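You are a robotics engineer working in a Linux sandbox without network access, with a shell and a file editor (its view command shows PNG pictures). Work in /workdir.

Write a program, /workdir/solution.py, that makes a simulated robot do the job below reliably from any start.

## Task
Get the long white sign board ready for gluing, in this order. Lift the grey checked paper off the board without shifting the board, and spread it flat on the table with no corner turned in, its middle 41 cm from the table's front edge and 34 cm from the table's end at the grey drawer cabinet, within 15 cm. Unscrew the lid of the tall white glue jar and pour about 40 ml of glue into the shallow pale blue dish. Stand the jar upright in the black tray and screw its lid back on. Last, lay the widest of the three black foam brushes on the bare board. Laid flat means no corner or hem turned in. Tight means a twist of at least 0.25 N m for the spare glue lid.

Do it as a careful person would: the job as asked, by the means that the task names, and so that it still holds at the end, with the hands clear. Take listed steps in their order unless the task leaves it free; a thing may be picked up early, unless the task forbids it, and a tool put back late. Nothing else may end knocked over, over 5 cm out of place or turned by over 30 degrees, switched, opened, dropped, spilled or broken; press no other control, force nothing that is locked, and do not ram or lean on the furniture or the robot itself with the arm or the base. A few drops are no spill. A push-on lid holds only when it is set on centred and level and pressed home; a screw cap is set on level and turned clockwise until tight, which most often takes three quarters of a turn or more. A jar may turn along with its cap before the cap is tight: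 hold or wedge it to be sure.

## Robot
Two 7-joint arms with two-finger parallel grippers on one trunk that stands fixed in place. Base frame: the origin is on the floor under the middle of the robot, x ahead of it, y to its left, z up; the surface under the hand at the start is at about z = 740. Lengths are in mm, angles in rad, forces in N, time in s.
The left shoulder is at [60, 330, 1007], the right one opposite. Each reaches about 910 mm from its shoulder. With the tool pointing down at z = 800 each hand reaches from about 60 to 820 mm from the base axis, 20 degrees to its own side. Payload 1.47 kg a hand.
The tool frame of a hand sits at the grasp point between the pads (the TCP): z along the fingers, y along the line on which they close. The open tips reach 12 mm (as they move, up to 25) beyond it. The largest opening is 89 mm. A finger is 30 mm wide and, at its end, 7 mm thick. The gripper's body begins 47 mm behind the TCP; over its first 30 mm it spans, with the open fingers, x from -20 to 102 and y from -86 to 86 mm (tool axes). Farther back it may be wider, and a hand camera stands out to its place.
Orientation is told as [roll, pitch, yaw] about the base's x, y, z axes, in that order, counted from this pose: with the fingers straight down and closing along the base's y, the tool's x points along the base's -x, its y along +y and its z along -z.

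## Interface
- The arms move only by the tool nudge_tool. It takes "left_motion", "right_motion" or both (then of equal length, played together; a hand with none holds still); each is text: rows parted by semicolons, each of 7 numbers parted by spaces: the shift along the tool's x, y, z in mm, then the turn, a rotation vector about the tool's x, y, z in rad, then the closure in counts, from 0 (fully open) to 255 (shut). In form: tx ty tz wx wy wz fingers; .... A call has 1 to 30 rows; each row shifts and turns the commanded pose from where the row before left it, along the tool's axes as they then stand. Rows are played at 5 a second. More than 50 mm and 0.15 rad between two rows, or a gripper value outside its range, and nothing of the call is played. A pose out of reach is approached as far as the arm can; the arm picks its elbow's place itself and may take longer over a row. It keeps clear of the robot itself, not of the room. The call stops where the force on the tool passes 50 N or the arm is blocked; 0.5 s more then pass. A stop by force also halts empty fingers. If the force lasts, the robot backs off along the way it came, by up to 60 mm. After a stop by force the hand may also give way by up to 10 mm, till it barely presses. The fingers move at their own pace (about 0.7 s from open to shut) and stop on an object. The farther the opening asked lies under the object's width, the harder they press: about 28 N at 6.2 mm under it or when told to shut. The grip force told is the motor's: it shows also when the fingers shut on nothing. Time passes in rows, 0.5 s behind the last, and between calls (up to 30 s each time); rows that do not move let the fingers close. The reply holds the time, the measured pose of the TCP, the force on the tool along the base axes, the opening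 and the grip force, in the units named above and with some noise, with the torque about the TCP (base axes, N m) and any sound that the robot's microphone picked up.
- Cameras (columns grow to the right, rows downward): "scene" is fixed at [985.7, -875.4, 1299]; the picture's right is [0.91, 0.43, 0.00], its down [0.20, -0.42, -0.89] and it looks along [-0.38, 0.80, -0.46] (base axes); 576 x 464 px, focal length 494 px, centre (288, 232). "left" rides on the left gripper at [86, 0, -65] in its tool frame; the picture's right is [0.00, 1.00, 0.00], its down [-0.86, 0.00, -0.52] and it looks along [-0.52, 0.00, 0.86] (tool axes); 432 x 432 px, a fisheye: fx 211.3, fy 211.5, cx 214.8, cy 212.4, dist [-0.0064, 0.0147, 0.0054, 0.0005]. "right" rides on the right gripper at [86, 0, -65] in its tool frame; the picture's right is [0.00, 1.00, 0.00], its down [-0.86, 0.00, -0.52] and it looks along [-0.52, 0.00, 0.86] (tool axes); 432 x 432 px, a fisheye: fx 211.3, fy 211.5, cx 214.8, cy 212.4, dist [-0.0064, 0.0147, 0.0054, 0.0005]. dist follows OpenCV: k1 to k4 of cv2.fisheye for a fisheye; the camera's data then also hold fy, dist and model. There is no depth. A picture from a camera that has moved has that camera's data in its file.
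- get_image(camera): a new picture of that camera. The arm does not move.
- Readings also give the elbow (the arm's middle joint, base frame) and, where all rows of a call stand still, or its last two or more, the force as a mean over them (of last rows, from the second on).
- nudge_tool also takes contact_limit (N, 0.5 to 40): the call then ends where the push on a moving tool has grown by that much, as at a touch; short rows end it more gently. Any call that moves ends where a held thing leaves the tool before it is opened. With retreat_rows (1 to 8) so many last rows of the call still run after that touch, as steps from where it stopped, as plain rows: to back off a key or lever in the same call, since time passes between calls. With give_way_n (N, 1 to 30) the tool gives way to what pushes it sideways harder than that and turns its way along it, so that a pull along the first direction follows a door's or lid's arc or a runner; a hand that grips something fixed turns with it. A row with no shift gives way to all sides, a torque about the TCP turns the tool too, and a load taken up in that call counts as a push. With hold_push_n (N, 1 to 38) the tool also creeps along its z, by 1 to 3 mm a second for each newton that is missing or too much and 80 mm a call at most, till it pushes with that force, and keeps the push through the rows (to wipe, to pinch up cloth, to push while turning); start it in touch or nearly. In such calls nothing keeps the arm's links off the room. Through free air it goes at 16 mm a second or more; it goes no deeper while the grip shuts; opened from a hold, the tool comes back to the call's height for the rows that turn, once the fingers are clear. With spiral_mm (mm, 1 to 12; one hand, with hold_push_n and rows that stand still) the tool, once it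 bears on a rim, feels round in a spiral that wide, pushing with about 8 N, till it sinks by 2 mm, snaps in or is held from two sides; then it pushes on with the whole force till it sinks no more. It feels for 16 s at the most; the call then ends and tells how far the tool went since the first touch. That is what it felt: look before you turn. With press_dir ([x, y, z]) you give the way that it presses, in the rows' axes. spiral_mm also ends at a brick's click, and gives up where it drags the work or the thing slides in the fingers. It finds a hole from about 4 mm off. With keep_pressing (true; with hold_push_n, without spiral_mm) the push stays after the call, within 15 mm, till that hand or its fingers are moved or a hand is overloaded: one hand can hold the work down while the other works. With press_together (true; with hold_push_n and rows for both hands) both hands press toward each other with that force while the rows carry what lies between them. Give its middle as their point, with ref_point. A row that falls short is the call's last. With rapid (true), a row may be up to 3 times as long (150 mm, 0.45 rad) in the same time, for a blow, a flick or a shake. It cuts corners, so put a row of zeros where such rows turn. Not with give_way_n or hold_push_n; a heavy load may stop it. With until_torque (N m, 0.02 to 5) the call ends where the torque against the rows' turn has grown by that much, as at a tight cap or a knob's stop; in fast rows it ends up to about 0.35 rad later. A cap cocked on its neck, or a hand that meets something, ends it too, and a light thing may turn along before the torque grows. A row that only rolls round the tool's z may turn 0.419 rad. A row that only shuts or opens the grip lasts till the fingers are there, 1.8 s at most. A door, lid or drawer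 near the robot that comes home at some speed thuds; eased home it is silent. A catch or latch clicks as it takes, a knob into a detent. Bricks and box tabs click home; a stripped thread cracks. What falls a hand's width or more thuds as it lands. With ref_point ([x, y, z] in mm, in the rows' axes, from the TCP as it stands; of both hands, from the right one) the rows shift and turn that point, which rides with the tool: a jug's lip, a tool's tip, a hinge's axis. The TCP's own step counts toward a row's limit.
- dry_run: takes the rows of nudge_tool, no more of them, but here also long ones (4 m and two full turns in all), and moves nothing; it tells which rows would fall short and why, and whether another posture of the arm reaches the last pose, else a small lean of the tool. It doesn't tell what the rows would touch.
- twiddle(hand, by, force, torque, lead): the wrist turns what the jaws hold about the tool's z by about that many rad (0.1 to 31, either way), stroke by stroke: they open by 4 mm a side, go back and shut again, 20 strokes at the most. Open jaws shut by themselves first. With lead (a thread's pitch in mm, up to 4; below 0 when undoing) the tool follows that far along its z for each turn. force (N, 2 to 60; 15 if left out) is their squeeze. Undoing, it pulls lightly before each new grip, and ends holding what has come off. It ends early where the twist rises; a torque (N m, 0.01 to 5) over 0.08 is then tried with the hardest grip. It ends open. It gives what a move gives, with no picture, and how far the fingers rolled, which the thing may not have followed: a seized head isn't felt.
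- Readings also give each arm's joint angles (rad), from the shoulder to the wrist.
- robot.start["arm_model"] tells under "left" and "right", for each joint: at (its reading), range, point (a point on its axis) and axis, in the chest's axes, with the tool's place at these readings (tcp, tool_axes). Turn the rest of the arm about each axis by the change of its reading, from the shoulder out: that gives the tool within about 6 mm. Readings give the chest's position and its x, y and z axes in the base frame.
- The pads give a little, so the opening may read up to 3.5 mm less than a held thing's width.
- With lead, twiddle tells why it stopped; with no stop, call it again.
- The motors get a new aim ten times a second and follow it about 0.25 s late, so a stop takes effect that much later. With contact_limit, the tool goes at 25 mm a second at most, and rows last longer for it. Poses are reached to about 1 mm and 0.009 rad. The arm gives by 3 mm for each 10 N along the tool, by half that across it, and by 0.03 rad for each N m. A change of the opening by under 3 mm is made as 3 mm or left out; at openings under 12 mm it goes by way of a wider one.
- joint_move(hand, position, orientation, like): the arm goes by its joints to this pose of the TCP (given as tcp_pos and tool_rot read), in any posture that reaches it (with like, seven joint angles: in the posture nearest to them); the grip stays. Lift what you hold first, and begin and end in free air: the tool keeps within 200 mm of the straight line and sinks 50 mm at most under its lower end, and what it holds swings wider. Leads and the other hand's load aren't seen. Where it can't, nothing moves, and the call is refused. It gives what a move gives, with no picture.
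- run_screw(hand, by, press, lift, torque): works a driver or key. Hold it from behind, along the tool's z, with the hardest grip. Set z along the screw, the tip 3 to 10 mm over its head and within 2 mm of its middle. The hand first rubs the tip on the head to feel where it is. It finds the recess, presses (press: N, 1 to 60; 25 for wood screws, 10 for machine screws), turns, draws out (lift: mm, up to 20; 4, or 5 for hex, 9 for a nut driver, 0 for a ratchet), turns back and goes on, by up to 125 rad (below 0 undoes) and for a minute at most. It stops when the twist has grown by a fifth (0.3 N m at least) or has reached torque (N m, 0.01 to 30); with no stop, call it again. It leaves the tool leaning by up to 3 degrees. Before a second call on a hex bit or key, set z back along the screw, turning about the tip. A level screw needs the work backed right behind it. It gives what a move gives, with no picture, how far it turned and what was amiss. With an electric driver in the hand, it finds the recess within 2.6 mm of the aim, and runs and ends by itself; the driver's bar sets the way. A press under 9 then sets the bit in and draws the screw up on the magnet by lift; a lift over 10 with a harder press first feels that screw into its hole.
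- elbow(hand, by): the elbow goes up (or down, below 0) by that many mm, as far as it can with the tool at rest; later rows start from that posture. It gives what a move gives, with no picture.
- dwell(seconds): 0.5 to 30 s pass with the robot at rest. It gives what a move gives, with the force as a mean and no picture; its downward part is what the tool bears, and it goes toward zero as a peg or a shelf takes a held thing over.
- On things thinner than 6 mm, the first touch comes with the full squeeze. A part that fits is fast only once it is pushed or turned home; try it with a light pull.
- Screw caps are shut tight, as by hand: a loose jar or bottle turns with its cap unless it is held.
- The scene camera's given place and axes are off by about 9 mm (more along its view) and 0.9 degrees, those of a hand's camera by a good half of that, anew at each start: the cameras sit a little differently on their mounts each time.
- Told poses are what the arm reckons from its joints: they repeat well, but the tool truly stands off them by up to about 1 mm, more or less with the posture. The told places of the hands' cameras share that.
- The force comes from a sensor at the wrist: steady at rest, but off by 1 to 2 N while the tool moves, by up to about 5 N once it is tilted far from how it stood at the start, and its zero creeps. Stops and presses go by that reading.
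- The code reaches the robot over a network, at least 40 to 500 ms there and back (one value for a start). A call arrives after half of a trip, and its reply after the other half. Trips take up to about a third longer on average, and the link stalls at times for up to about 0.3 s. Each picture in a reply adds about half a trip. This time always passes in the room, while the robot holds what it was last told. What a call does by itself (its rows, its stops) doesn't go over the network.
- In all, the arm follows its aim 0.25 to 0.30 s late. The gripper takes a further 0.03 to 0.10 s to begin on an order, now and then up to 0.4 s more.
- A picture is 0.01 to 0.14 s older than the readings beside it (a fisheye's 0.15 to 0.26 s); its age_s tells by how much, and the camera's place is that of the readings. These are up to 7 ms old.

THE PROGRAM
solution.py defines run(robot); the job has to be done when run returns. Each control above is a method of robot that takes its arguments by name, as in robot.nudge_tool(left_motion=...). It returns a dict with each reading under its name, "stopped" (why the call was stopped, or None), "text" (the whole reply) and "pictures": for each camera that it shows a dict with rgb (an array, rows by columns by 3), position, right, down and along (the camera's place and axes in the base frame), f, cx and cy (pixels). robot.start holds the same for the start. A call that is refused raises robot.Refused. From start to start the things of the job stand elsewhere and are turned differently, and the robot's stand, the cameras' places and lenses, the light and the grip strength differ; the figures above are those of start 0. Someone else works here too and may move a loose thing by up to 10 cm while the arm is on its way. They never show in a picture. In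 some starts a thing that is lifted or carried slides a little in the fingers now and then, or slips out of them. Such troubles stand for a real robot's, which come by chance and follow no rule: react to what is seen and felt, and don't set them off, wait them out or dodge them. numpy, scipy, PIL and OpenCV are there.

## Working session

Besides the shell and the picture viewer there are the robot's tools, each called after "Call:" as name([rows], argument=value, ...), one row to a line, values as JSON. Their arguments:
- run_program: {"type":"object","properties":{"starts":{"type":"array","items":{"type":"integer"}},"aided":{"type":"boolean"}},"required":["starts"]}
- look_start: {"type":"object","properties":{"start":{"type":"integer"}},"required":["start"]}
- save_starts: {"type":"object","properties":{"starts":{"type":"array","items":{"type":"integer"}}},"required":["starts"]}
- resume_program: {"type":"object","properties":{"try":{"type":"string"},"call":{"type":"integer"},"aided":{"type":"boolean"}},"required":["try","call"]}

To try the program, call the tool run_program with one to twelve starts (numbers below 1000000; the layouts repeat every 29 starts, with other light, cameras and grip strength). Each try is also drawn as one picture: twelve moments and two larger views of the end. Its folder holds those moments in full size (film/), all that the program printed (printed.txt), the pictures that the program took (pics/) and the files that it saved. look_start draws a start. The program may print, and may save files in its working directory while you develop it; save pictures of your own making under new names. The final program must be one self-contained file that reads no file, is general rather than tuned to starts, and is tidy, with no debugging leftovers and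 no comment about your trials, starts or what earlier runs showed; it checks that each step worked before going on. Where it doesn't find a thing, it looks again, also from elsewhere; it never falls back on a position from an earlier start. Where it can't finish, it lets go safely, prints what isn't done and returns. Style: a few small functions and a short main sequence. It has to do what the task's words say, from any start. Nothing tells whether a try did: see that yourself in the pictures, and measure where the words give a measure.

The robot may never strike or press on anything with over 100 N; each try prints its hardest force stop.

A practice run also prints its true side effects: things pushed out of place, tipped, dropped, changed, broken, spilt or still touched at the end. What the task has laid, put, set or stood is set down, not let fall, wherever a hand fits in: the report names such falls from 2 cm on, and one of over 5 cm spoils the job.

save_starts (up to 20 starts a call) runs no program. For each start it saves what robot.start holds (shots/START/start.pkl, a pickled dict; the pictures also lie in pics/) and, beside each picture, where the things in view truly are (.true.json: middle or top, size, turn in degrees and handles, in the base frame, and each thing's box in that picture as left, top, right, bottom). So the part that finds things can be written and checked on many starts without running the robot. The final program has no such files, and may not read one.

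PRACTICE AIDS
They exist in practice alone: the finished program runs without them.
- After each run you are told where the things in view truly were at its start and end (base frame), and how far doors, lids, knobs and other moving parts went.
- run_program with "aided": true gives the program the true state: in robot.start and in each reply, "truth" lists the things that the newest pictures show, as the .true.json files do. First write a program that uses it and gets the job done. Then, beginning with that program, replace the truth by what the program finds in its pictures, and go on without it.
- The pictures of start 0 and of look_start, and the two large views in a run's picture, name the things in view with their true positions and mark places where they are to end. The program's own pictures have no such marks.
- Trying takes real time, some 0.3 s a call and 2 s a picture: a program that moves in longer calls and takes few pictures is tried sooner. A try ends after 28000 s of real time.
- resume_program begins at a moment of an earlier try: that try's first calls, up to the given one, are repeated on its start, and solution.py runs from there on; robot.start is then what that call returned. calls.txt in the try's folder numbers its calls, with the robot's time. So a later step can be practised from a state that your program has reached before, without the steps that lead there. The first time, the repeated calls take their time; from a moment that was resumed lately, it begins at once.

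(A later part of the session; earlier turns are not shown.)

```bash
cd /workdir; ls dev dev/parts; wc -l dev/parts/*; cat dev/build.sh; cat dev/parts/a_core.py
```

```text
dev:
build.sh
dbg1.py
dbg2.py
dbg3.py
dishv.py
e1.py
e10.py
e11.py
e12.py
e13.py
e14.py
e2.py
e3.py
e4.py
e5.py
e6.py
e7.py
e8.py
e9.py
ed.py
fake.py
fk.sh
geo.py
jarcurve.py
k.py
k2.py
k3.py
k4.py
lay.py
lib0.py
light.py
mkplans.py
mont.py
o.py
parts
parts_v1
parts_v2
parts_v3
parts_v4
parts_v5
summ.py
sv.py
t1.py
t10.py
t11.py
t12.py
t13.py
t14.py
t15.py
t16.py
t17.py
t18.py
t19.py
t2.py
t20.py
t21.py
t22.py
t23.py
t3.py
t4.py
t5.py
t6.py
t7.py
t8.py
t9.py
vis.py

dev/parts:
a_core.py
b_truth.py
b_vision.py
c_steps.py
model0.py
plans.py
x1.py
x2.py
x3.py
x_brush.py
x_curve.py
x_dump.py
x_paper.py
x_paper2.py
x_pour.py
x_press.py
x_quiet.py
x_slide.py
x_spiral.py
x_stretch.py
x_t.py
x_way.py
z_aid.py
   350 dev/parts/a_core.py
    40 dev/parts/b_truth.py
   309 dev/parts/b_vision.py
   759 dev/parts/c_steps.py
     2 dev/parts/model0.py
     1 dev/parts/plans.py
    26 dev/parts/x1.py
    22 dev/parts/x2.py
    40 dev/parts/x3.py
    27 dev/parts/x_brush.py
    16 dev/parts/x_curve.py
     9 dev/parts/x_dump.py
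    12 dev/parts/x_paper.py
    14 dev/parts/x_paper2.py
    13 dev/parts/x_pour.py
    21 dev/parts/x_press.py
     6 dev/parts/x_quiet.py
    23 dev/parts/x_slide.py
    17 dev/parts/x_spiral.py
    18 dev/parts/x_stretch.py
     7 dev/parts/x_t.py
    25 dev/parts/x_way.py
    39 dev/parts/z_aid.py
  1796 total
#!/bin/bash
cd /workdir/dev/parts
if [ "$1" = truth ]; then cat a_core.py b_vision.py b_truth.py c_steps.py z_aid.py $2 > /workdir/solution.py; else cat a_core.py b_vision.py c_steps.py z_aid.py $2 > /workdir/solution.py; fi
python3 -m py_compile /workdir/solution.py
"""Gets the sign board ready for gluing: paper off, glue poured, jar shut in the tray, brush on the board.

Lengths are in mm, angles in rad. A pose is a pair (position of the TCP, matrix of the tool's axes).
"""
import itertools
from dataclasses import dataclass

import cv2
import numpy as np
from scipy import ndimage
from scipy.optimize import least_squares, minimize
from scipy.spatial.transform import Rotation

UP, STILL = np.array([0.0, 0.0, 1.0]), np.zeros(3)
ALL_ROUND = np.arange(12) * np.pi / 6
STRAIGHT_DOWN = np.diag([-1.0, 1.0, -1.0])
CAMERA_MOUNT = np.array([86.0, 0.0, -65.0])
OPEN, SHUT = 89.0, 0.0

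TABLE = 740.0
TRAVEL, REACH = TABLE + 230, 850.0
PAPER_SIZE, PAPER_GOAL = (280.0, 150.0), np.array([410.0, -340.0, 0.0])
BOARD_SIZE, BOARD_TOP = (480.0, 150.0), TABLE + 5
TRAY_SIZE, TRAY_FLOOR, TRAY_TOP = (153.0, 99.0), TABLE + 4, TABLE + 16
DISH_RADIUS, DISH_TOP = 52.5, TABLE + 33
JAR_RADIUS, JAR_HEIGHT, MOUTH_RADIUS = 28.0, 96.0, 20.3
LID_RADIUS, LID_HEIGHT, LID_ON_JAR = 25.2, 14.0, 99.0
GLUE_ML = 40.0


class Trouble(Exception):
    """A step did not go as planned."""


class Dropped(Trouble):
    """A thing has left the fingers."""

    def __init__(self, name, point):
        super().__init__("the %s slipped out of the fingers" % name)
        self.name, self.point = name, point


# ---------------------------------------------------------------- geometry

def turn(vector):
    return Rotation.from_rotvec(vector).as_matrix()


def heading(azimuth):
    return np.array([np.cos(azimuth), np.sin(azimuth), 0.0])


def azimuth_of(vector):
    return float(np.arctan2(vector[1], vector[0]))


def at_height(point, z):
    return np.array([point[0], point[1], z], float)


def apart(a, b):
    return float(np.hypot(a[0] - b[0], a[1] - b[1]))


def pointing(azimuth, lean=0.0):
    """Tool axes with the camera toward azimuth and the fingers leaning that way from straight down."""
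    return turn(UP * (azimuth + np.pi)) @ turn([0.0, lean, 0.0]) @ STRAIGHT_DOWN


def raised(pose, z):
    return at_height(pose[0], z), pose[1]


def above(pose, height):
    return pose[0] + height * UP, pose[1]


@dataclass
class Spot:
    """Where a thing is: a point of it, and the azimuth of its long axis."""
    point: np.ndarray
    azimuth: float = 0.0

    def outside(self, points, size):
        """How far points lie outside the thing's rectangle; below 0 inside it."""
        own = (points[..., :2] - self.point[:2]) @ turn(self.azimuth * UP)[:2, :2]
        return (np.abs(own) - np.array(size) / 2).max(-1)


# ---------------------------------------------------------------- planning

class Kinematics:
    """One arm's geometry, for many postures at once."""

    def __init__(self, start, side):
        model, chest = start["arm_model"][side], np.array(start["chest position"])
        self.zero = np.array(model["at"])
        self.low, self.high = np.array(model["range"]).T
        self.low[3] = max(self.low[3], 0.35)
        self.points = np.array(model["point"]) + chest
        self.axes = np.array(model["axis"])
        self.axes /= np.linalg.norm(self.axes, axis=1, keepdims=True)
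        self.tcp, self.tool = np.array(model["tcp"]) + chest, np.array(model["tool_axes"]).T
        self.shoulder, self.refused = self.points[1], []

    def forward(self, q):
        rot, shift, points, axes = np.tile(np.eye(3), (len(q), 1, 1)), 0.0, [], []
        for point, axis, angle in zip(self.points, self.axes, (q - self.zero).T):
            points.append(rot @ point + shift)
            axes.append(rot @ axis)
            rot = rot @ turn(angle[:, None] * axis)
            shift = points[-1] - rot @ point
        return rot @ self.tcp + shift, rot @ self.tool, np.stack(points, 1), np.stack(axes, 1)

    def margins(self, q):
        return np.minimum(q - self.low, self.high - q)

    def solve(self, q, p, rot, rounds):
        """Moves the postures q by least steps to the poses; also gives the joints' places and who arrived."""
        for _ in range(rounds):
            tcp, tool, points, axes = self.forward(q)
            error = np.hstack([(p - tcp) / 300, Rotation.from_matrix(rot @ tool.transpose(0, 2, 1)).as_rotvec()])
            jac = np.concatenate([np.cross(axes, tcp[:, None] - points) / 300, axes], 2)
            eased = jac * (self.margins(q) / 0.15).clip(0.1, 1)[..., None]
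            step = (eased @ np.linalg.solve(jac.transpose(0, 2, 1) @ eased + 1e-3 * np.eye(6), error[..., None]))[..., 0]
            q = np.clip(q + step / np.maximum(1, np.abs(step).max(1, keepdims=True) / 0.5), self.low, self.high)
        return q, points, np.linalg.norm(error, axis=1) < 0.01

    def seeds(self, p, level):
        """Postures to start the search from, for a level or a downward tool at p."""
        swing = azimuth_of(p - self.shoulder) * -np.sign(self.shoulder[1])
        if level:
            return [[swing + a, 0.8, b, 2.1, 1.5, 1.3, -2.6] for a, b in ((-1.4, 0.9), (-0.9, 0.4), (-0.5, 0), (0.2, -0.5))]
        return [[swing, 0.3, 0, 1.6, 0, 1.2, roll] for roll in (-2, 0, 2)]

    def wrist(self, pose):
        return pose[0] - 323 * pose[1][:, 2] - self.shoulder

    def excess(self, pose):
        """By how much a pose lies too far out for the arm."""
        wrist = self.wrist(pose)
        return np.hypot(*wrist[:2]) - np.sqrt(680 ** 2 - wrist[2] ** 2)

    def overhead(self, pose):
        """The pose lifted into the free air over the table, and drawn in as far as the arm's reach demands."""
        pose = raised(pose, max(pose[0][2], TRAVEL))
        return pose[0] - max(self.excess(pose), 0) * heading(azimuth_of(self.wrist(pose))), pose[1]


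def hand_balls(width):
    """The hand as balls (x, y, z, radius) in the tool's frame; the first six are the fingers."""
    links = ((5, 10, 15), (8, -18, 17), (20, -52, 22))
    fingers = [[0, way * (width / 2 + out), z, radius] for way in (-1, 1) for out, z, radius in links]
    return np.array(fingers + [[0, 0, -80, 45], [-20, 0, -100, 38], [0, 0, -140, 45], [0, 0, -195, 45],
                               [0, 0, -250, 48], [88, 0, -70, 30]], float)


def clearance(p, rot, joints, width, things):
    """Least gap between hand or forearm and the things, which are upright cylinders (x, y, radius, top)."""
    balls = hand_balls(width)
    forearm = [joints[:, 5] + (joints[:, 3] - joints[:, 5]) * k for k in (0, 0.2, 0.4)]
    centres = np.concatenate([p[:, None] + balls[:, :3] @ rot.transpose(0, 2, 1), np.stack(forearm, 1)], 1)
    across = np.linalg.norm(centres[:, :, None, :2] - things[:, :2], axis=3) - things[:, 2]
    over = centres[:, :, None, 2] - things[:, 3]
    gaps = np.hypot(across.clip(0), over.clip(0)).min(2) - np.append(balls[:, 3], [55] * 3)
    return np.minimum(gaps.min(1), joints[:, 5, 2] - TABLE - 70)


def rehearse(arm, paths, things, width, posture=None):
    """Follows each path (a list of poses) as the arm would, from posture or else from the best one overhead.

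    Gives for each path how much room it leaves (1 is ample, 0 none) and the posture to start from.
    """
    if posture is None:
        paths = [[arm.overhead(path[0])] + path for path in paths]
    starts = [arm.seeds(path[0][0], path[0][1][2, 2] > -0.3) if posture is None else [posture] for path in paths]
    owner = np.array([i for i, seeds in enumerate(starts) for _ in seeds])
    p, rot = (np.array([[pose[k] for pose in path] for path in paths])[owner] for k in (0, 1))
    columns = [[arm.shoulder[0], side * arm.shoulder[1], 65, arm.shoulder[2] + 40] for side in (1, -1)]
    things = np.array(columns + list(things))

    def advance(q, p, rot, rounds):
        q, joints, arrived = arm.solve(q, p, rot, rounds)
        limits = 0.1 + arm.margins(q).min(1) / 0.33
        elbow = np.minimum((joints[:, 3, 2] - arm.shoulder[2]) / 50, (np.hypot(joints[:, 3, 0] + 40, joints[:, 3, 1]) - 165) / 25)
        room = np.minimum.reduce([limits, elbow, clearance(p, rot, joints, width, things) / 15])
        return q, np.where(arrived, room, -9.0).clip(max=1)

    first, room = advance(np.array([seed for seeds in starts for seed in seeds], float), p[:, 0], rot[:, 0], 30)
    q = first
    for refused in arm.refused:
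        room[np.abs(first - refused).max(1) < 0.15] = -9.0
    for k in range(1, p.shape[1]):
        swing = Rotation.from_matrix(rot[:, k] @ rot[:, k - 1].transpose(0, 2, 1)).as_rotvec()
        shift = p[:, k] - p[:, k - 1]
        steps = int(max(np.abs(shift).max() / 60, np.abs(swing).max() / 0.3)) + 1
        for part in np.arange(1, steps + 1) / steps:
            q, here = advance(q, p[:, k - 1] + shift * part, turn(swing * part) @ rot[:, k - 1], 4)
            room = np.minimum(room, here)
    merit = room - 0.05 * np.abs(first[:, 2])
    best = [np.flatnonzero(owner == i)[merit[owner == i].argmax()] for i in range(len(paths))]
    return room[best], first[best]


def rank(options, things, width, from_here=False):
    """Sorts the options (hand, cost, path) that have room, cheap and roomy ones first, as (hand, path, posture)."""
    rated = []
    for hand in dict.fromkeys(option[0] for option in options):
        own = [option for option in options if option[0] is hand]
        paths = [[hand.pose] * from_here + path for _, _, path in own]
        rooms, postures = rehearse(hand.arm, paths, things, width, hand.joints if from_here else None)
        rated += [(cost - room - 2 * min(room, 0.4), hand, path, q) for (_, cost, path), room, q in zip(own, rooms, postures) if room > 0]
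    return [entry[1:] for entry in sorted(rated, key=lambda entry: entry[0])]


# ---------------------------------------------------------------- one hand

LOAD_BALLS = {"jar": [[-45, 0, 18, 30], [-15, 0, 13, 30], [15, 0, 8, 30]], "lid": [[0, 0, 17, 26]]}


class Hand:
    """Moves one hand by poses in the base frame and keeps its latest readings."""

    def __init__(self, robot, side):
        self.robot, self.side = robot, side
        self.sign = 1 if side == "left" else -1
        self.arm = Kinematics(robot.start, side)
        self.opening, self.holds, self.held_width = OPEN, None, 0.0
        self.camera_error = np.zeros(3)
        self.read(robot.start)

    def read(self, reply):
        """Takes over a reply's readings, notices a lost load, and gives any other reason for a stop."""
        side, stopped = self.side, reply.get("stopped") or ""
        self.p = np.array(reply[side + "_tcp_pos"])
        self.rot = Rotation.from_euler("xyz", reply[side + "_tool_rot"]).as_matrix() @ STRAIGHT_DOWN
        self.joints = np.array(reply[side + "_joint angles"])
        self.force = np.array(reply.get(side + "_mean force", reply[side + "_ft_force"]))
        self.moment = np.array(reply[side + "_moment"])
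        self.width = reply[side + "_width"]
        if self.holds and self.width < self.held_width / 2:
            name, self.holds = self.holds, None
            raise Dropped(name, self.p)
        if "left the tool" in stopped:
            return self.fingers(*[self.opening] * 4)
        return stopped

    @property
    def pose(self):
        return self.p, self.rot

    @property
    def azimuth(self):
        """Where a level hand points."""
        return azimuth_of(self.rot[:, 2])

    def balls(self, count=None):
        """The hand, or its first count balls, and its load, as (centre, radius) in the base frame."""
        own = [*hand_balls(self.width)[:count], *LOAD_BALLS.get(self.holds, [])]
        return [(self.p + self.rot @ ball[:3], ball[3] + 4) for ball in own]

    def play(self, rows, **options):
        """Plays rows (shift, turn, opening) and gives the reason if they were stopped."""
        for first in range(0, len(rows), 30):
            text = "; ".join("%.3f %.3f %.3f %.5f %.5f %.5f " % (*shift, *swing) + "%.0f" % np.interp(
                opening, [0, 9.9, 18.9, 36.8, 54.1, 72, 88.8], [255, 230, 200, 150, 100, 50, 0])
                for shift, swing, opening in rows[first:first + 30])
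            self.opening = rows[first:first + 30][-1][2]
            stopped = self.read(self.robot.nudge_tool(**{self.side + "_motion": text}, **options))
            if stopped:
                return stopped
        return ""

    def rows_to(self, poses, step, swing):
        p, rot, rows = self.p, self.rot, []
        for goal, goal_rot in poses:
            spin = Rotation.from_matrix(rot.T @ goal_rot).as_rotvec()
            count = int(max(np.linalg.norm(goal - p) / step, np.linalg.norm(spin) / swing)) + 1
            rows += [((rot @ turn(spin * k / count)).T @ (goal - p) / count, spin / count, self.opening) for k in range(count)]
            p, rot = goal, goal_rot
        return rows

    def move(self, *poses, step=30.0, swing=0.12, within=2.5):
        """Goes straight from pose to pose and makes sure of the last one."""
        for _ in range(3):
            stopped = self.play(self.rows_to(poses, step, swing))
            if stopped:
                raise Trouble(stopped)
            poses = poses[-1:]
            miss = np.linalg.norm(poses[0][0] - self.p)
            if miss < within and Rotation.from_matrix(self.rot.T @ poses[0][1]).magnitude() < 0.02:
                return
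        if miss > within + 5:
            raise Trouble("the %s hand fell short" % self.side)

    def touch(self, pose, force=3.0):
        """Goes slowly toward pose and tells whether something stopped it."""
        return bool(self.play(self.rows_to([pose], 5.0, 0.05), contact_limit=force))

    def rise(self):
        """Goes up into the free air over the table."""
        if self.p[2] < TRAVEL - 25:
            self.move(raised(self.pose, max(self.p[2], TABLE + 135)), self.arm.overhead(self.pose), step=25, within=20)

    def swing_to(self, p, rot, posture):
        orientation = Rotation.from_matrix(rot @ STRAIGHT_DOWN).as_euler("xyz")
        stopped = self.read(self.robot.joint_move(hand=self.side, position=p.tolist(), orientation=orientation.tolist(),
                                                  like=posture.tolist()))
        if stopped:
            raise Trouble(stopped)

    def travel(self, pose, posture):
        """Goes through the free air to pose, by way of a place farther out if need be; empty fingers are open on the way."""
        self.rise()
        if not self.holds and self.opening < OPEN:
            self.fingers(OPEN, OPEN)
        over = self.arm.overhead(pose)
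        try:
            self.swing_to(*over, posture)
        except self.robot.Refused:
            self.arm.refused.append(posture)
            self.swing_to(over[0] + 90 * heading(0), over[1], posture)
            self.move(over)
        if np.linalg.norm(pose[0] - self.p) > 2.5:
            self.move(pose)

    def fingers(self, *openings, **options):
        """Takes the fingers through these openings, one a row, with the tool at rest."""
        return self.play([(STILL, STILL, opening) for opening in openings], **options)

    def grip(self, width, name):
        """Shuts the fingers gently on a thing of that width."""
        self.fingers(width + 8, width + 4, width, width - 4, SHUT, SHUT)
        self.expect(width, name)

    def expect(self, width, name):
        if abs(self.width - width) > 4:
            raise Trouble("the %s is not between the fingers" % name)

    def carry(self, name):
        """From now on every reading is checked for the thing in the fingers."""
        self.holds, self.held_width = name, self.width

    def release(self, *openings):
        self.holds = None
        self.fingers(*openings)

    def feel(self):
        self.fingers(*[self.opening] * 3)
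        return self.force
```

```bash
cd /workdir; cat dev/parts/b_vision.py
```

```text
# ---------------------------------------------------------------- pictures

GRIPPER_ROW = 362


def project(picture, points):
    """The pixels (column, row) at which a hand camera's picture shows points."""
    rays = points - picture["position"]
    x, y, z = (rays @ np.array(picture[axis]) for axis in ("right", "down", "along"))
    off = np.hypot(x, y).clip(1e-9)
    angle = np.arctan2(off, z)
    scale = angle * (1 + sum(k * angle ** (2 * n + 2) for n, k in enumerate(picture["dist"]))) / off
    return picture["cx"] + picture["f"] * scale * x, picture["cy"] + picture["fy"] * scale * y


def balance(rgb):
    """A picture's colours with the cast taken out and the table's white as 1."""
    part = rgb[30:240, 50:-50].reshape(-1, 3).astype(np.float32)
    grey = part.mean(1)
    sound = part[(grey > 0.6 * np.percentile(grey, 92)) & (part.max(1) < 250)]
    cast = np.median(sound / sound.mean(1, keepdims=True), axis=0) if len(sound) > 200 else np.ones(3)
    brightest = 254 / cast.max()
    return np.float32(np.minimum(rgb / cast, brightest) / min(np.percentile(grey, 88), brightest))


def colours(picture, points):
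    """The colours at a sheet of points; NaN where the picture does not show them."""
    u, v = project(picture, points)
    seen = cv2.remap(picture["rgb"], np.float32(u), np.float32(v), cv2.INTER_LINEAR)
    hidden = (v < 1) | (v > GRIPPER_ROW) | (np.abs(u - picture["cx"]) > 210) | (np.hypot(u - picture["cx"], v - picture["cy"]) > 232)
    rays = points - picture["position"]
    distances = np.linalg.norm(rays, axis=-1)
    for centre, radius in picture["in_front"]:
        offset = centre - picture["position"]
        along = rays @ offset / distances
        hidden |= (along > 0) & (along < distances) & (offset @ offset - along ** 2 < radius ** 2)
    seen[hidden] = np.nan
    return seen


def brightness(rgb):
    return rgb.mean(-1)


def warmth(rgb):
    return (rgb[..., 0] - rgb[..., 2]) / (rgb[..., 0] + rgb[..., 2] + 0.2)


def teal(rgb):
    return (rgb[..., 1] + rgb[..., 2] - 2 * rgb[..., 0]) / (rgb[..., 1] + rgb[..., 2] + 2 * rgb[..., 0] + 0.4)


def ramp(values, none, full):
    return np.clip((values - none) / (full - none), 0, 1)


class Plan:
    """The pictures put together as a map of the level z, each place taken from the steepest view of it."""

    def __init__(self, pictures, near, z, cell):
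        low, high = ([130, -800], [1250, 1050]) if near is None else (near[0][:2] - near[1], near[0][:2] + near[1])
        self.low, self.cell = np.array(low, float), cell
        self.x, self.y = np.meshgrid(np.arange(low[0], high[0], cell), np.arange(low[1], high[1], cell), indexing="ij")
        points = np.stack([self.x, self.y, np.full_like(self.x, z)], -1)
        self.rgb, nearest = np.ones(points.shape, np.float32), np.full(self.x.shape, np.inf)
        for picture in pictures:
            seen = colours(picture, points)
            distance = np.linalg.norm(points - picture["position"], axis=-1)
            better = np.isfinite(seen[..., 0]) & (distance < nearest) & (distance < 2.4 * (picture["position"][2] - z))
            self.rgb[better], nearest[better] = seen[better], distance[better]
        self.known = np.isfinite(nearest)
        self.light = self.rgb.mean(2)

    def blur(self, image, mm):
        return cv2.GaussianBlur(image.astype(np.float32), (0, 0), mm / self.cell)

    def best(self, pattern, azimuths, least):
        """Where a pattern fits best, if its score reaches least.

        The pattern lists (weight, map, points): each adds the map's mean over the points, given along and across.
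        """
        known = self.known.astype(np.float32)
        size = int(max(np.linalg.norm(points, axis=1).max() for _, _, points in pattern) / self.cell) + 1
        found = []
        for azimuth in azimuths:
            score = 0
            for weight, image, points in pattern:
                kernel = np.zeros((2 * size + 1,) * 2, np.float32)
                np.add.at(kernel, tuple(np.round(points @ turn(-azimuth * UP)[:2, :2] / self.cell + size).astype(int).T), 1 / len(points))
                total, share = (cv2.filter2D(np.float32(a), -1, kernel, borderType=cv2.BORDER_CONSTANT) for a in (image * known, known))
                score = score + weight * total / share.clip(0.6 if weight > 0 else 0.2)
            cell = np.unravel_index(score.argmax(), score.shape)
            found.append((score[cell], self.x[cell], self.y[cell], 100 * azimuth))

        def misfit(guess):
            total = 0
            for weight, image, points in pattern:
                cells = ((points @ turn(-guess[2] / 100 * UP)[:2, :2] + guess[:2] - self.low) / self.cell).T
                values, share = (ndimage.map_coordinates(a, cells, order=1).mean() for a in (image * known, known))
                total -= weight * values / max(share, 0.6 if weight > 0 else 0.2)
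            return total

        guess = np.array(max(found)[1:])
        fit = minimize(misfit, guess, method="Nelder-Mead", options={"initial_simplex": guess + 4 * np.eye(4, 3), "xatol": 0.2})
        self.score = -fit.fun  # AID
        SCORES.append(self.score)  # AID
        return Spot(at_height(fit.x, TABLE), fit.x[2] / 100) if -fit.fun >= least else None


SCORES = []  # AID


def patch(along, across, step=2.0):
    """The points of a rectangle, from its bounds along and across."""
    axes = [np.linspace(low, high, int((high - low) / step) + 1) for low, high in (along, across)]
    return np.stack(np.meshgrid(*axes), -1).reshape(-1, 2)


def frame(size, inner, outer, step=2.0):
    """The points that lie between inner and outer outside the edge of a rectangle."""
    half = np.array(size) / 2
    points = patch((-half[0] - outer, half[0] + outer), (-half[1] - outer, half[1] + outer), step)
    return points[(np.abs(points) - half).max(1) >= inner]


def ring(inner, outer, step=2.0):
    points = patch((-outer, outer), (-outer, outer), step)
    radii = np.linalg.norm(points, axis=1)
    return points[(radii >= inner) & (radii <= outer)]


def fit_circle(picture, centre, radius, reach, measure, backdrop=False):
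    """Fits a level circle of about that radius to an edge near it, across which measure(colour) falls outward.

    On the far side, against a backdrop, it may also rise. Gives the centre, the radius and the share that shows.
    """
    normals = np.array([heading(azimuth) for azimuth in np.linspace(0, 2 * np.pi, 90, endpoint=False)])
    circle, far = np.array([centre[0], centre[1], radius]), backdrop & (normals @ (centre - picture["position"]) > radius / 2)
    for span in (reach, reach / 2, 2.0):
        offsets = circle[2] + np.arange(-span - 1.5, span + 1.51, 0.25)
        middle = at_height(circle, centre[2])
        profiles = ndimage.gaussian_filter1d(measure(colours(picture, middle + normals[:, None] * offsets[:, None])), 1.0, 0, mode="wrap")
        falls = np.nan_to_num(-ndimage.gaussian_filter1d(profiles, 3.0, 1, order=1, mode="nearest"))[:, 6:-6]
        falls[far] = np.abs(falls[far])
        edges = (middle + normals * offsets[6:-6][falls.argmax(1), None])[:, :2]
        weights = np.sqrt(falls.max(1).clip(0, 0.004) / 0.004)

        def misses(guess):
            return np.linalg.norm(edges - guess[:2], axis=1) - guess[2]

        circle = least_squares(lambda guess: np.append(weights * misses(guess), guess[2] - radius), circle, loss="cauchy", f_scale=span / 5).x
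    return at_height(circle, centre[2]), circle[2], np.mean((np.abs(misses(circle)) < 1.0) & (weights > 0.6))


# ---------------------------------------------------------------- finding things

def around(spot, radius):
    return spot and (spot.point, radius)


def find_paper(pictures, near=None):
    plan = Plan(pictures, around(near, 300), BOARD_TOP, 3.0)
    mean = plan.blur(plan.light, 9)
    grain = np.sqrt(plan.blur((plan.light - plan.blur(plan.light, 5)) ** 2, 9)) / mean.clip(0.1)
    checked = ramp(grain, 0.025, 0.055) * ramp(mean, 0.22, 0.35) * ramp(plan.blur(np.abs(warmth(plan.rgb)), 9), 0.2, 0.12)
    dim = ramp(mean / cv2.dilate(mean, np.ones((75, 75))), 0.93, 0.75) * checked
    inside = patch((-PAPER_SIZE[0] / 2, PAPER_SIZE[0] / 2), (-PAPER_SIZE[1] / 2, PAPER_SIZE[1] / 2), 4)
    return plan.best([(1, dim, inside), (-0.5, dim, frame(PAPER_SIZE, 2, 24, 4))], np.arange(0, np.pi, 0.13), 0.5)


def find_tray(pictures, near=None):
    plan = Plan(pictures, around(near, 230), TRAY_TOP - 4, 2.5)
    dark = ramp(plan.light, 0.55, 0.3)
    inside = patch((-TRAY_SIZE[0] / 2, TRAY_SIZE[0] / 2), (-TRAY_SIZE[1] / 2, TRAY_SIZE[1] / 2), 3)
    black = dark * ramp(np.abs(warmth(plan.rgb)), 0.15, 0.08)
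    return plan.best([(1, black, inside), (-0.6, dark, frame(TRAY_SIZE, 2, 16, 3))], np.arange(0, np.pi, 0.13), 0.6)


def find_dish(pictures, near=None):
    plan = Plan(pictures, around(near, 200), DISH_TOP, 2.5)
    rgb = plan.blur(plan.rgb, 2)
    blue = ramp(teal(rgb), 0.015, 0.045) * ramp(np.abs(rgb[..., 2] - rgb[..., 1]) / (plan.light + 0.1), 0.08, 0.04)
    return plan.best([(1, blue, ring(DISH_RADIUS - 12, DISH_RADIUS)), (-1, blue, ring(DISH_RADIUS + 2, DISH_RADIUS + 16))], [0.0], 0.4)


def find_brush(pictures, near=None):
    """The brush with a head of the widest kind: its neck, and the azimuth from handle to head."""
    plan = Plan(pictures, around(near, 230), TABLE + 10, 2.5 if near else 4.0)
    dark = ramp(plan.light, 0.6, 0.4) * ramp(warmth(plan.rgb), 0.12, 0.07)
    wood = ramp(warmth(plan.rgb), 0.04, 0.12) * ramp(plan.light, 0.3, 0.45)
    flanks = [patch(*bounds, 2.5) for way in (-1, 1) for bounds in (((-90, -8), sorted((11 * way, 19 * way))), ((6, 56), sorted((27 * way, 36 * way))))]
    rims = np.vstack([patch((4, 60), sorted((17 * way, 23 * way)), 2.5) for way in (-1, 1)])
    pattern = [(0.5, wood, patch((-96, 0), (-3, 3))), (-0.5, wood, np.vstack(flanks[::2])), (0.25, dark, patch((0, 62), (-14, 14), 2.5)),
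               (0.25, dark, rims), (-0.1, dark, np.vstack(flanks[1::2] + [patch((-14, -3), (-24, 24))]))]
    return plan.best(pattern, np.arange(0, 2 * np.pi, 0.1), 0.6)


def ring_mean(plan, image, inner, outer, order=0):
    """For each place of the plan, a map's mean over a ring round it.

    With an order, the map holds slopes raised to that power, and the mean is that of their outward part.
    """
    axis = np.arange(-16, 17) * plan.cell
    offsets = axis[:, None] + 1j * axis
    where = (np.abs(offsets) >= inner) & (np.abs(offsets) < outer)
    kernel = where / where.sum() * np.exp(1j * order * np.angle(offsets))
    return sum(cv2.filter2D(np.float32(part(image)), -1, np.float32(part(kernel))) for part in (np.real, np.imag)[:1 + bool(order)])


def slopes(plan):
    """Which way and how fast the plan gets lighter, as complex numbers."""
    along, across = np.gradient(plan.blur(plan.light, 1.2), plan.cell)
    return (along + 1j * across) * ndimage.binary_erosion(plan.known, iterations=3)


def lid_likeness(plan):
    """An even white disc, which may be lighter or darker than what is behind it."""
    slope = slopes(plan)
    edge = ring_mean(plan, slope ** 2 / (np.abs(slope) ** 2 + 0.004 ** 2), LID_RADIUS - 1.8, LID_RADIUS + 1.8, 2)
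    flaws = ramp(np.abs(slope), 0.004, 0.02) + ramp(plan.blur(plan.light, 1.2), 0.8, 0.6) + ramp(np.abs(plan.blur(teal(plan.rgb), 3)), 0.015, 0.04)
    in_dish = ring_mean(plan, ramp(teal(plan.rgb), 0.02, 0.045), LID_RADIUS + 3, LID_RADIUS + 9)
    return edge - ring_mean(plan, flaws, 0, LID_RADIUS - 6) - 0.5 * in_dish


def mouth_likeness(plan):
    """A bright rim round an even, dim inside."""
    slope = slopes(plan)
    edge = ring_mean(plan, slope / (np.abs(slope) + 0.015), MOUTH_RADIUS - 2.8, MOUTH_RADIUS + 0.8, 1)
    return edge - ring_mean(plan, ramp(plan.light, 0.2, 0.14) + ramp(np.abs(slope), 0.02, 0.05), 0, MOUTH_RADIUS - 5)


def find_round(pictures, near, height, likeness, least, radius, **edge):
    """A round face within reach, at that height over what it stands on; in a single picture its edge is fitted finely.

    It takes less to find it where it was last seen.
    """
    foot, slack = near.point[2] if near else TABLE, 1 if len(pictures) == 1 else 9
    plans = [Plan([picture], around(near, 170), foot + height, 2.2) for picture in pictures]
    views = [np.where(ring_mean(plan, plan.known, 0, radius + 4) > 0.97, likeness(plan), -9) for plan in plans]
    views = ndimage.maximum_filter(np.array(views), (1, slack, slack))
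    score = ndimage.uniform_filter(views.sum(0, where=views > -9) / np.sqrt((views > -9).sum(0).clip(1)), slack) * (plans[0].x < REACH)
    if near:
        score += 0.2 * (np.hypot(plans[0].x - near.point[0], plans[0].y - near.point[1]) < 35)
    cell = np.unravel_index(score.argmax(), score.shape)
    SCORES.append(score[cell])  # AID
    if score[cell] < least:
        return None
    centre = np.array([plans[0].x[cell], plans[0].y[cell], foot + height])
    if len(pictures) == 1:
        centre = fit_circle(pictures[0], centre, radius, 4.0, **edge)[0]
    return Spot(at_height(centre, foot))


def find_lid(pictures, near=None, height=LID_HEIGHT):
    return find_round(pictures, near, height, lid_likeness, 0.5, LID_RADIUS, measure=brightness, backdrop=True)


def find_shut_jar(pictures, near=None):
    return find_lid(pictures, near, LID_ON_JAR)


def find_open_jar(pictures, near=None):
    return find_round(pictures, near, JAR_HEIGHT, mouth_likeness, 0.58, MOUTH_RADIUS, measure=lambda rgb: -brightness(rgb))


def find_board(pictures, near=None):
    """The bare board, by its faintly rosy white and the thin shadow round it."""
    plan = Plan(pictures, around(near, 450), BOARD_TOP - 2, 3.0)
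    rgb = plan.blur(plan.rgb, 4)
    rosy = ramp(rgb @ [1, -2, 1] / (rgb.sum(-1) + 0.1), 0.003, 0.008) * ramp(plan.light, 0.6, 0.75) * ramp(np.abs(warmth(rgb)), 0.05, 0.03)
    groove = cv2.morphologyEx(plan.blur(plan.light, 1.5), cv2.MORPH_BLACKHAT, np.ones((7, 7)))
    line = plan.blur(cv2.dilate(np.float32(ramp(groove, 0.015, 0.06)), np.ones((3, 3))), 2)
    pattern = [(0.5, line, frame(BOARD_SIZE, -2, 2, 3)), (-0.5, np.maximum(line, ramp(plan.light, 0.7, 0.5)), frame(BOARD_SIZE, -75, -12, 7)),
               (0.7, rosy, frame(BOARD_SIZE, -40, -3, 6)), (-0.7, rosy, frame(BOARD_SIZE, 3, 30, 6))]
    return plan.best(pattern, np.arange(0, np.pi, 0.04), 0.38)


def find_corner(pictures, near=None):
    """The table's front corner at its left end, where the drawer cabinet stands."""
    plan = Plan(pictures, None, TABLE, 6.0)
    white = ramp(plan.light, 0.5, 0.7)
    strips = [np.vstack([patch(band, (-400, -40), 6), patch((40, 280), [-bound for bound in band[::-1]], 6)]) for band in ((3, 40), (-40, -3))]
    return plan.best([(1, white, strips[0]), (-1, white, strips[1])], [0.0], 0.6)


def glue_in_dish(picture, dish):
    """How many ml the puddle in the dish holds, by its width; this reads finely only till the floor is covered."""
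    rim, radius, share = fit_circle(picture, at_height(dish, DISH_TOP), DISH_RADIUS, 8.0, teal)
    if share < 0.3:
        raise Trouble("the dish is not where it was")
    level = DISH_TOP - 24
    plan = Plan([picture], (rim, 60), level, 0.5)
    part = (DISH_TOP - level) / (picture["position"][2] - level)
    through = [(1 - part) * along + part * picture["position"][k] - rim[k] for k, along in enumerate((plan.x, plan.y))]
    inside = np.maximum(np.hypot(*through), np.hypot(plan.x - rim[0], plan.y - rim[1])) < radius - 3
    cream = (plan.blur(warmth(plan.rgb), 0.7) > 0.015) & inside & (plan.light > 0.45)
    labels, count = ndimage.label(ndimage.binary_opening(cream, iterations=2))
    if not count:
        return 0.0
    puddle = np.argwhere(labels == 1 + np.bincount(labels.ravel())[1:].argmax()).astype(np.int32)
    width = np.sqrt(cv2.contourArea(cv2.convexHull(puddle)) / np.pi) * plan.cell * DISH_RADIUS / radius
    SCORES.append((round(float(width), 1), round(float(radius), 1), round(float(share), 2)))  # AID
    return float(np.interp(width, [0, 12, 24, 33, 39.3, 41.2, 43.8], [0, 2.3, 9, 17, 25, 33, 57]))


FINDERS = dict(corner=find_corner, paper=find_paper, board=find_board, tray=find_tray, dish=find_dish,
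               jar=find_shut_jar, lid=find_lid, brush=find_brush)
```

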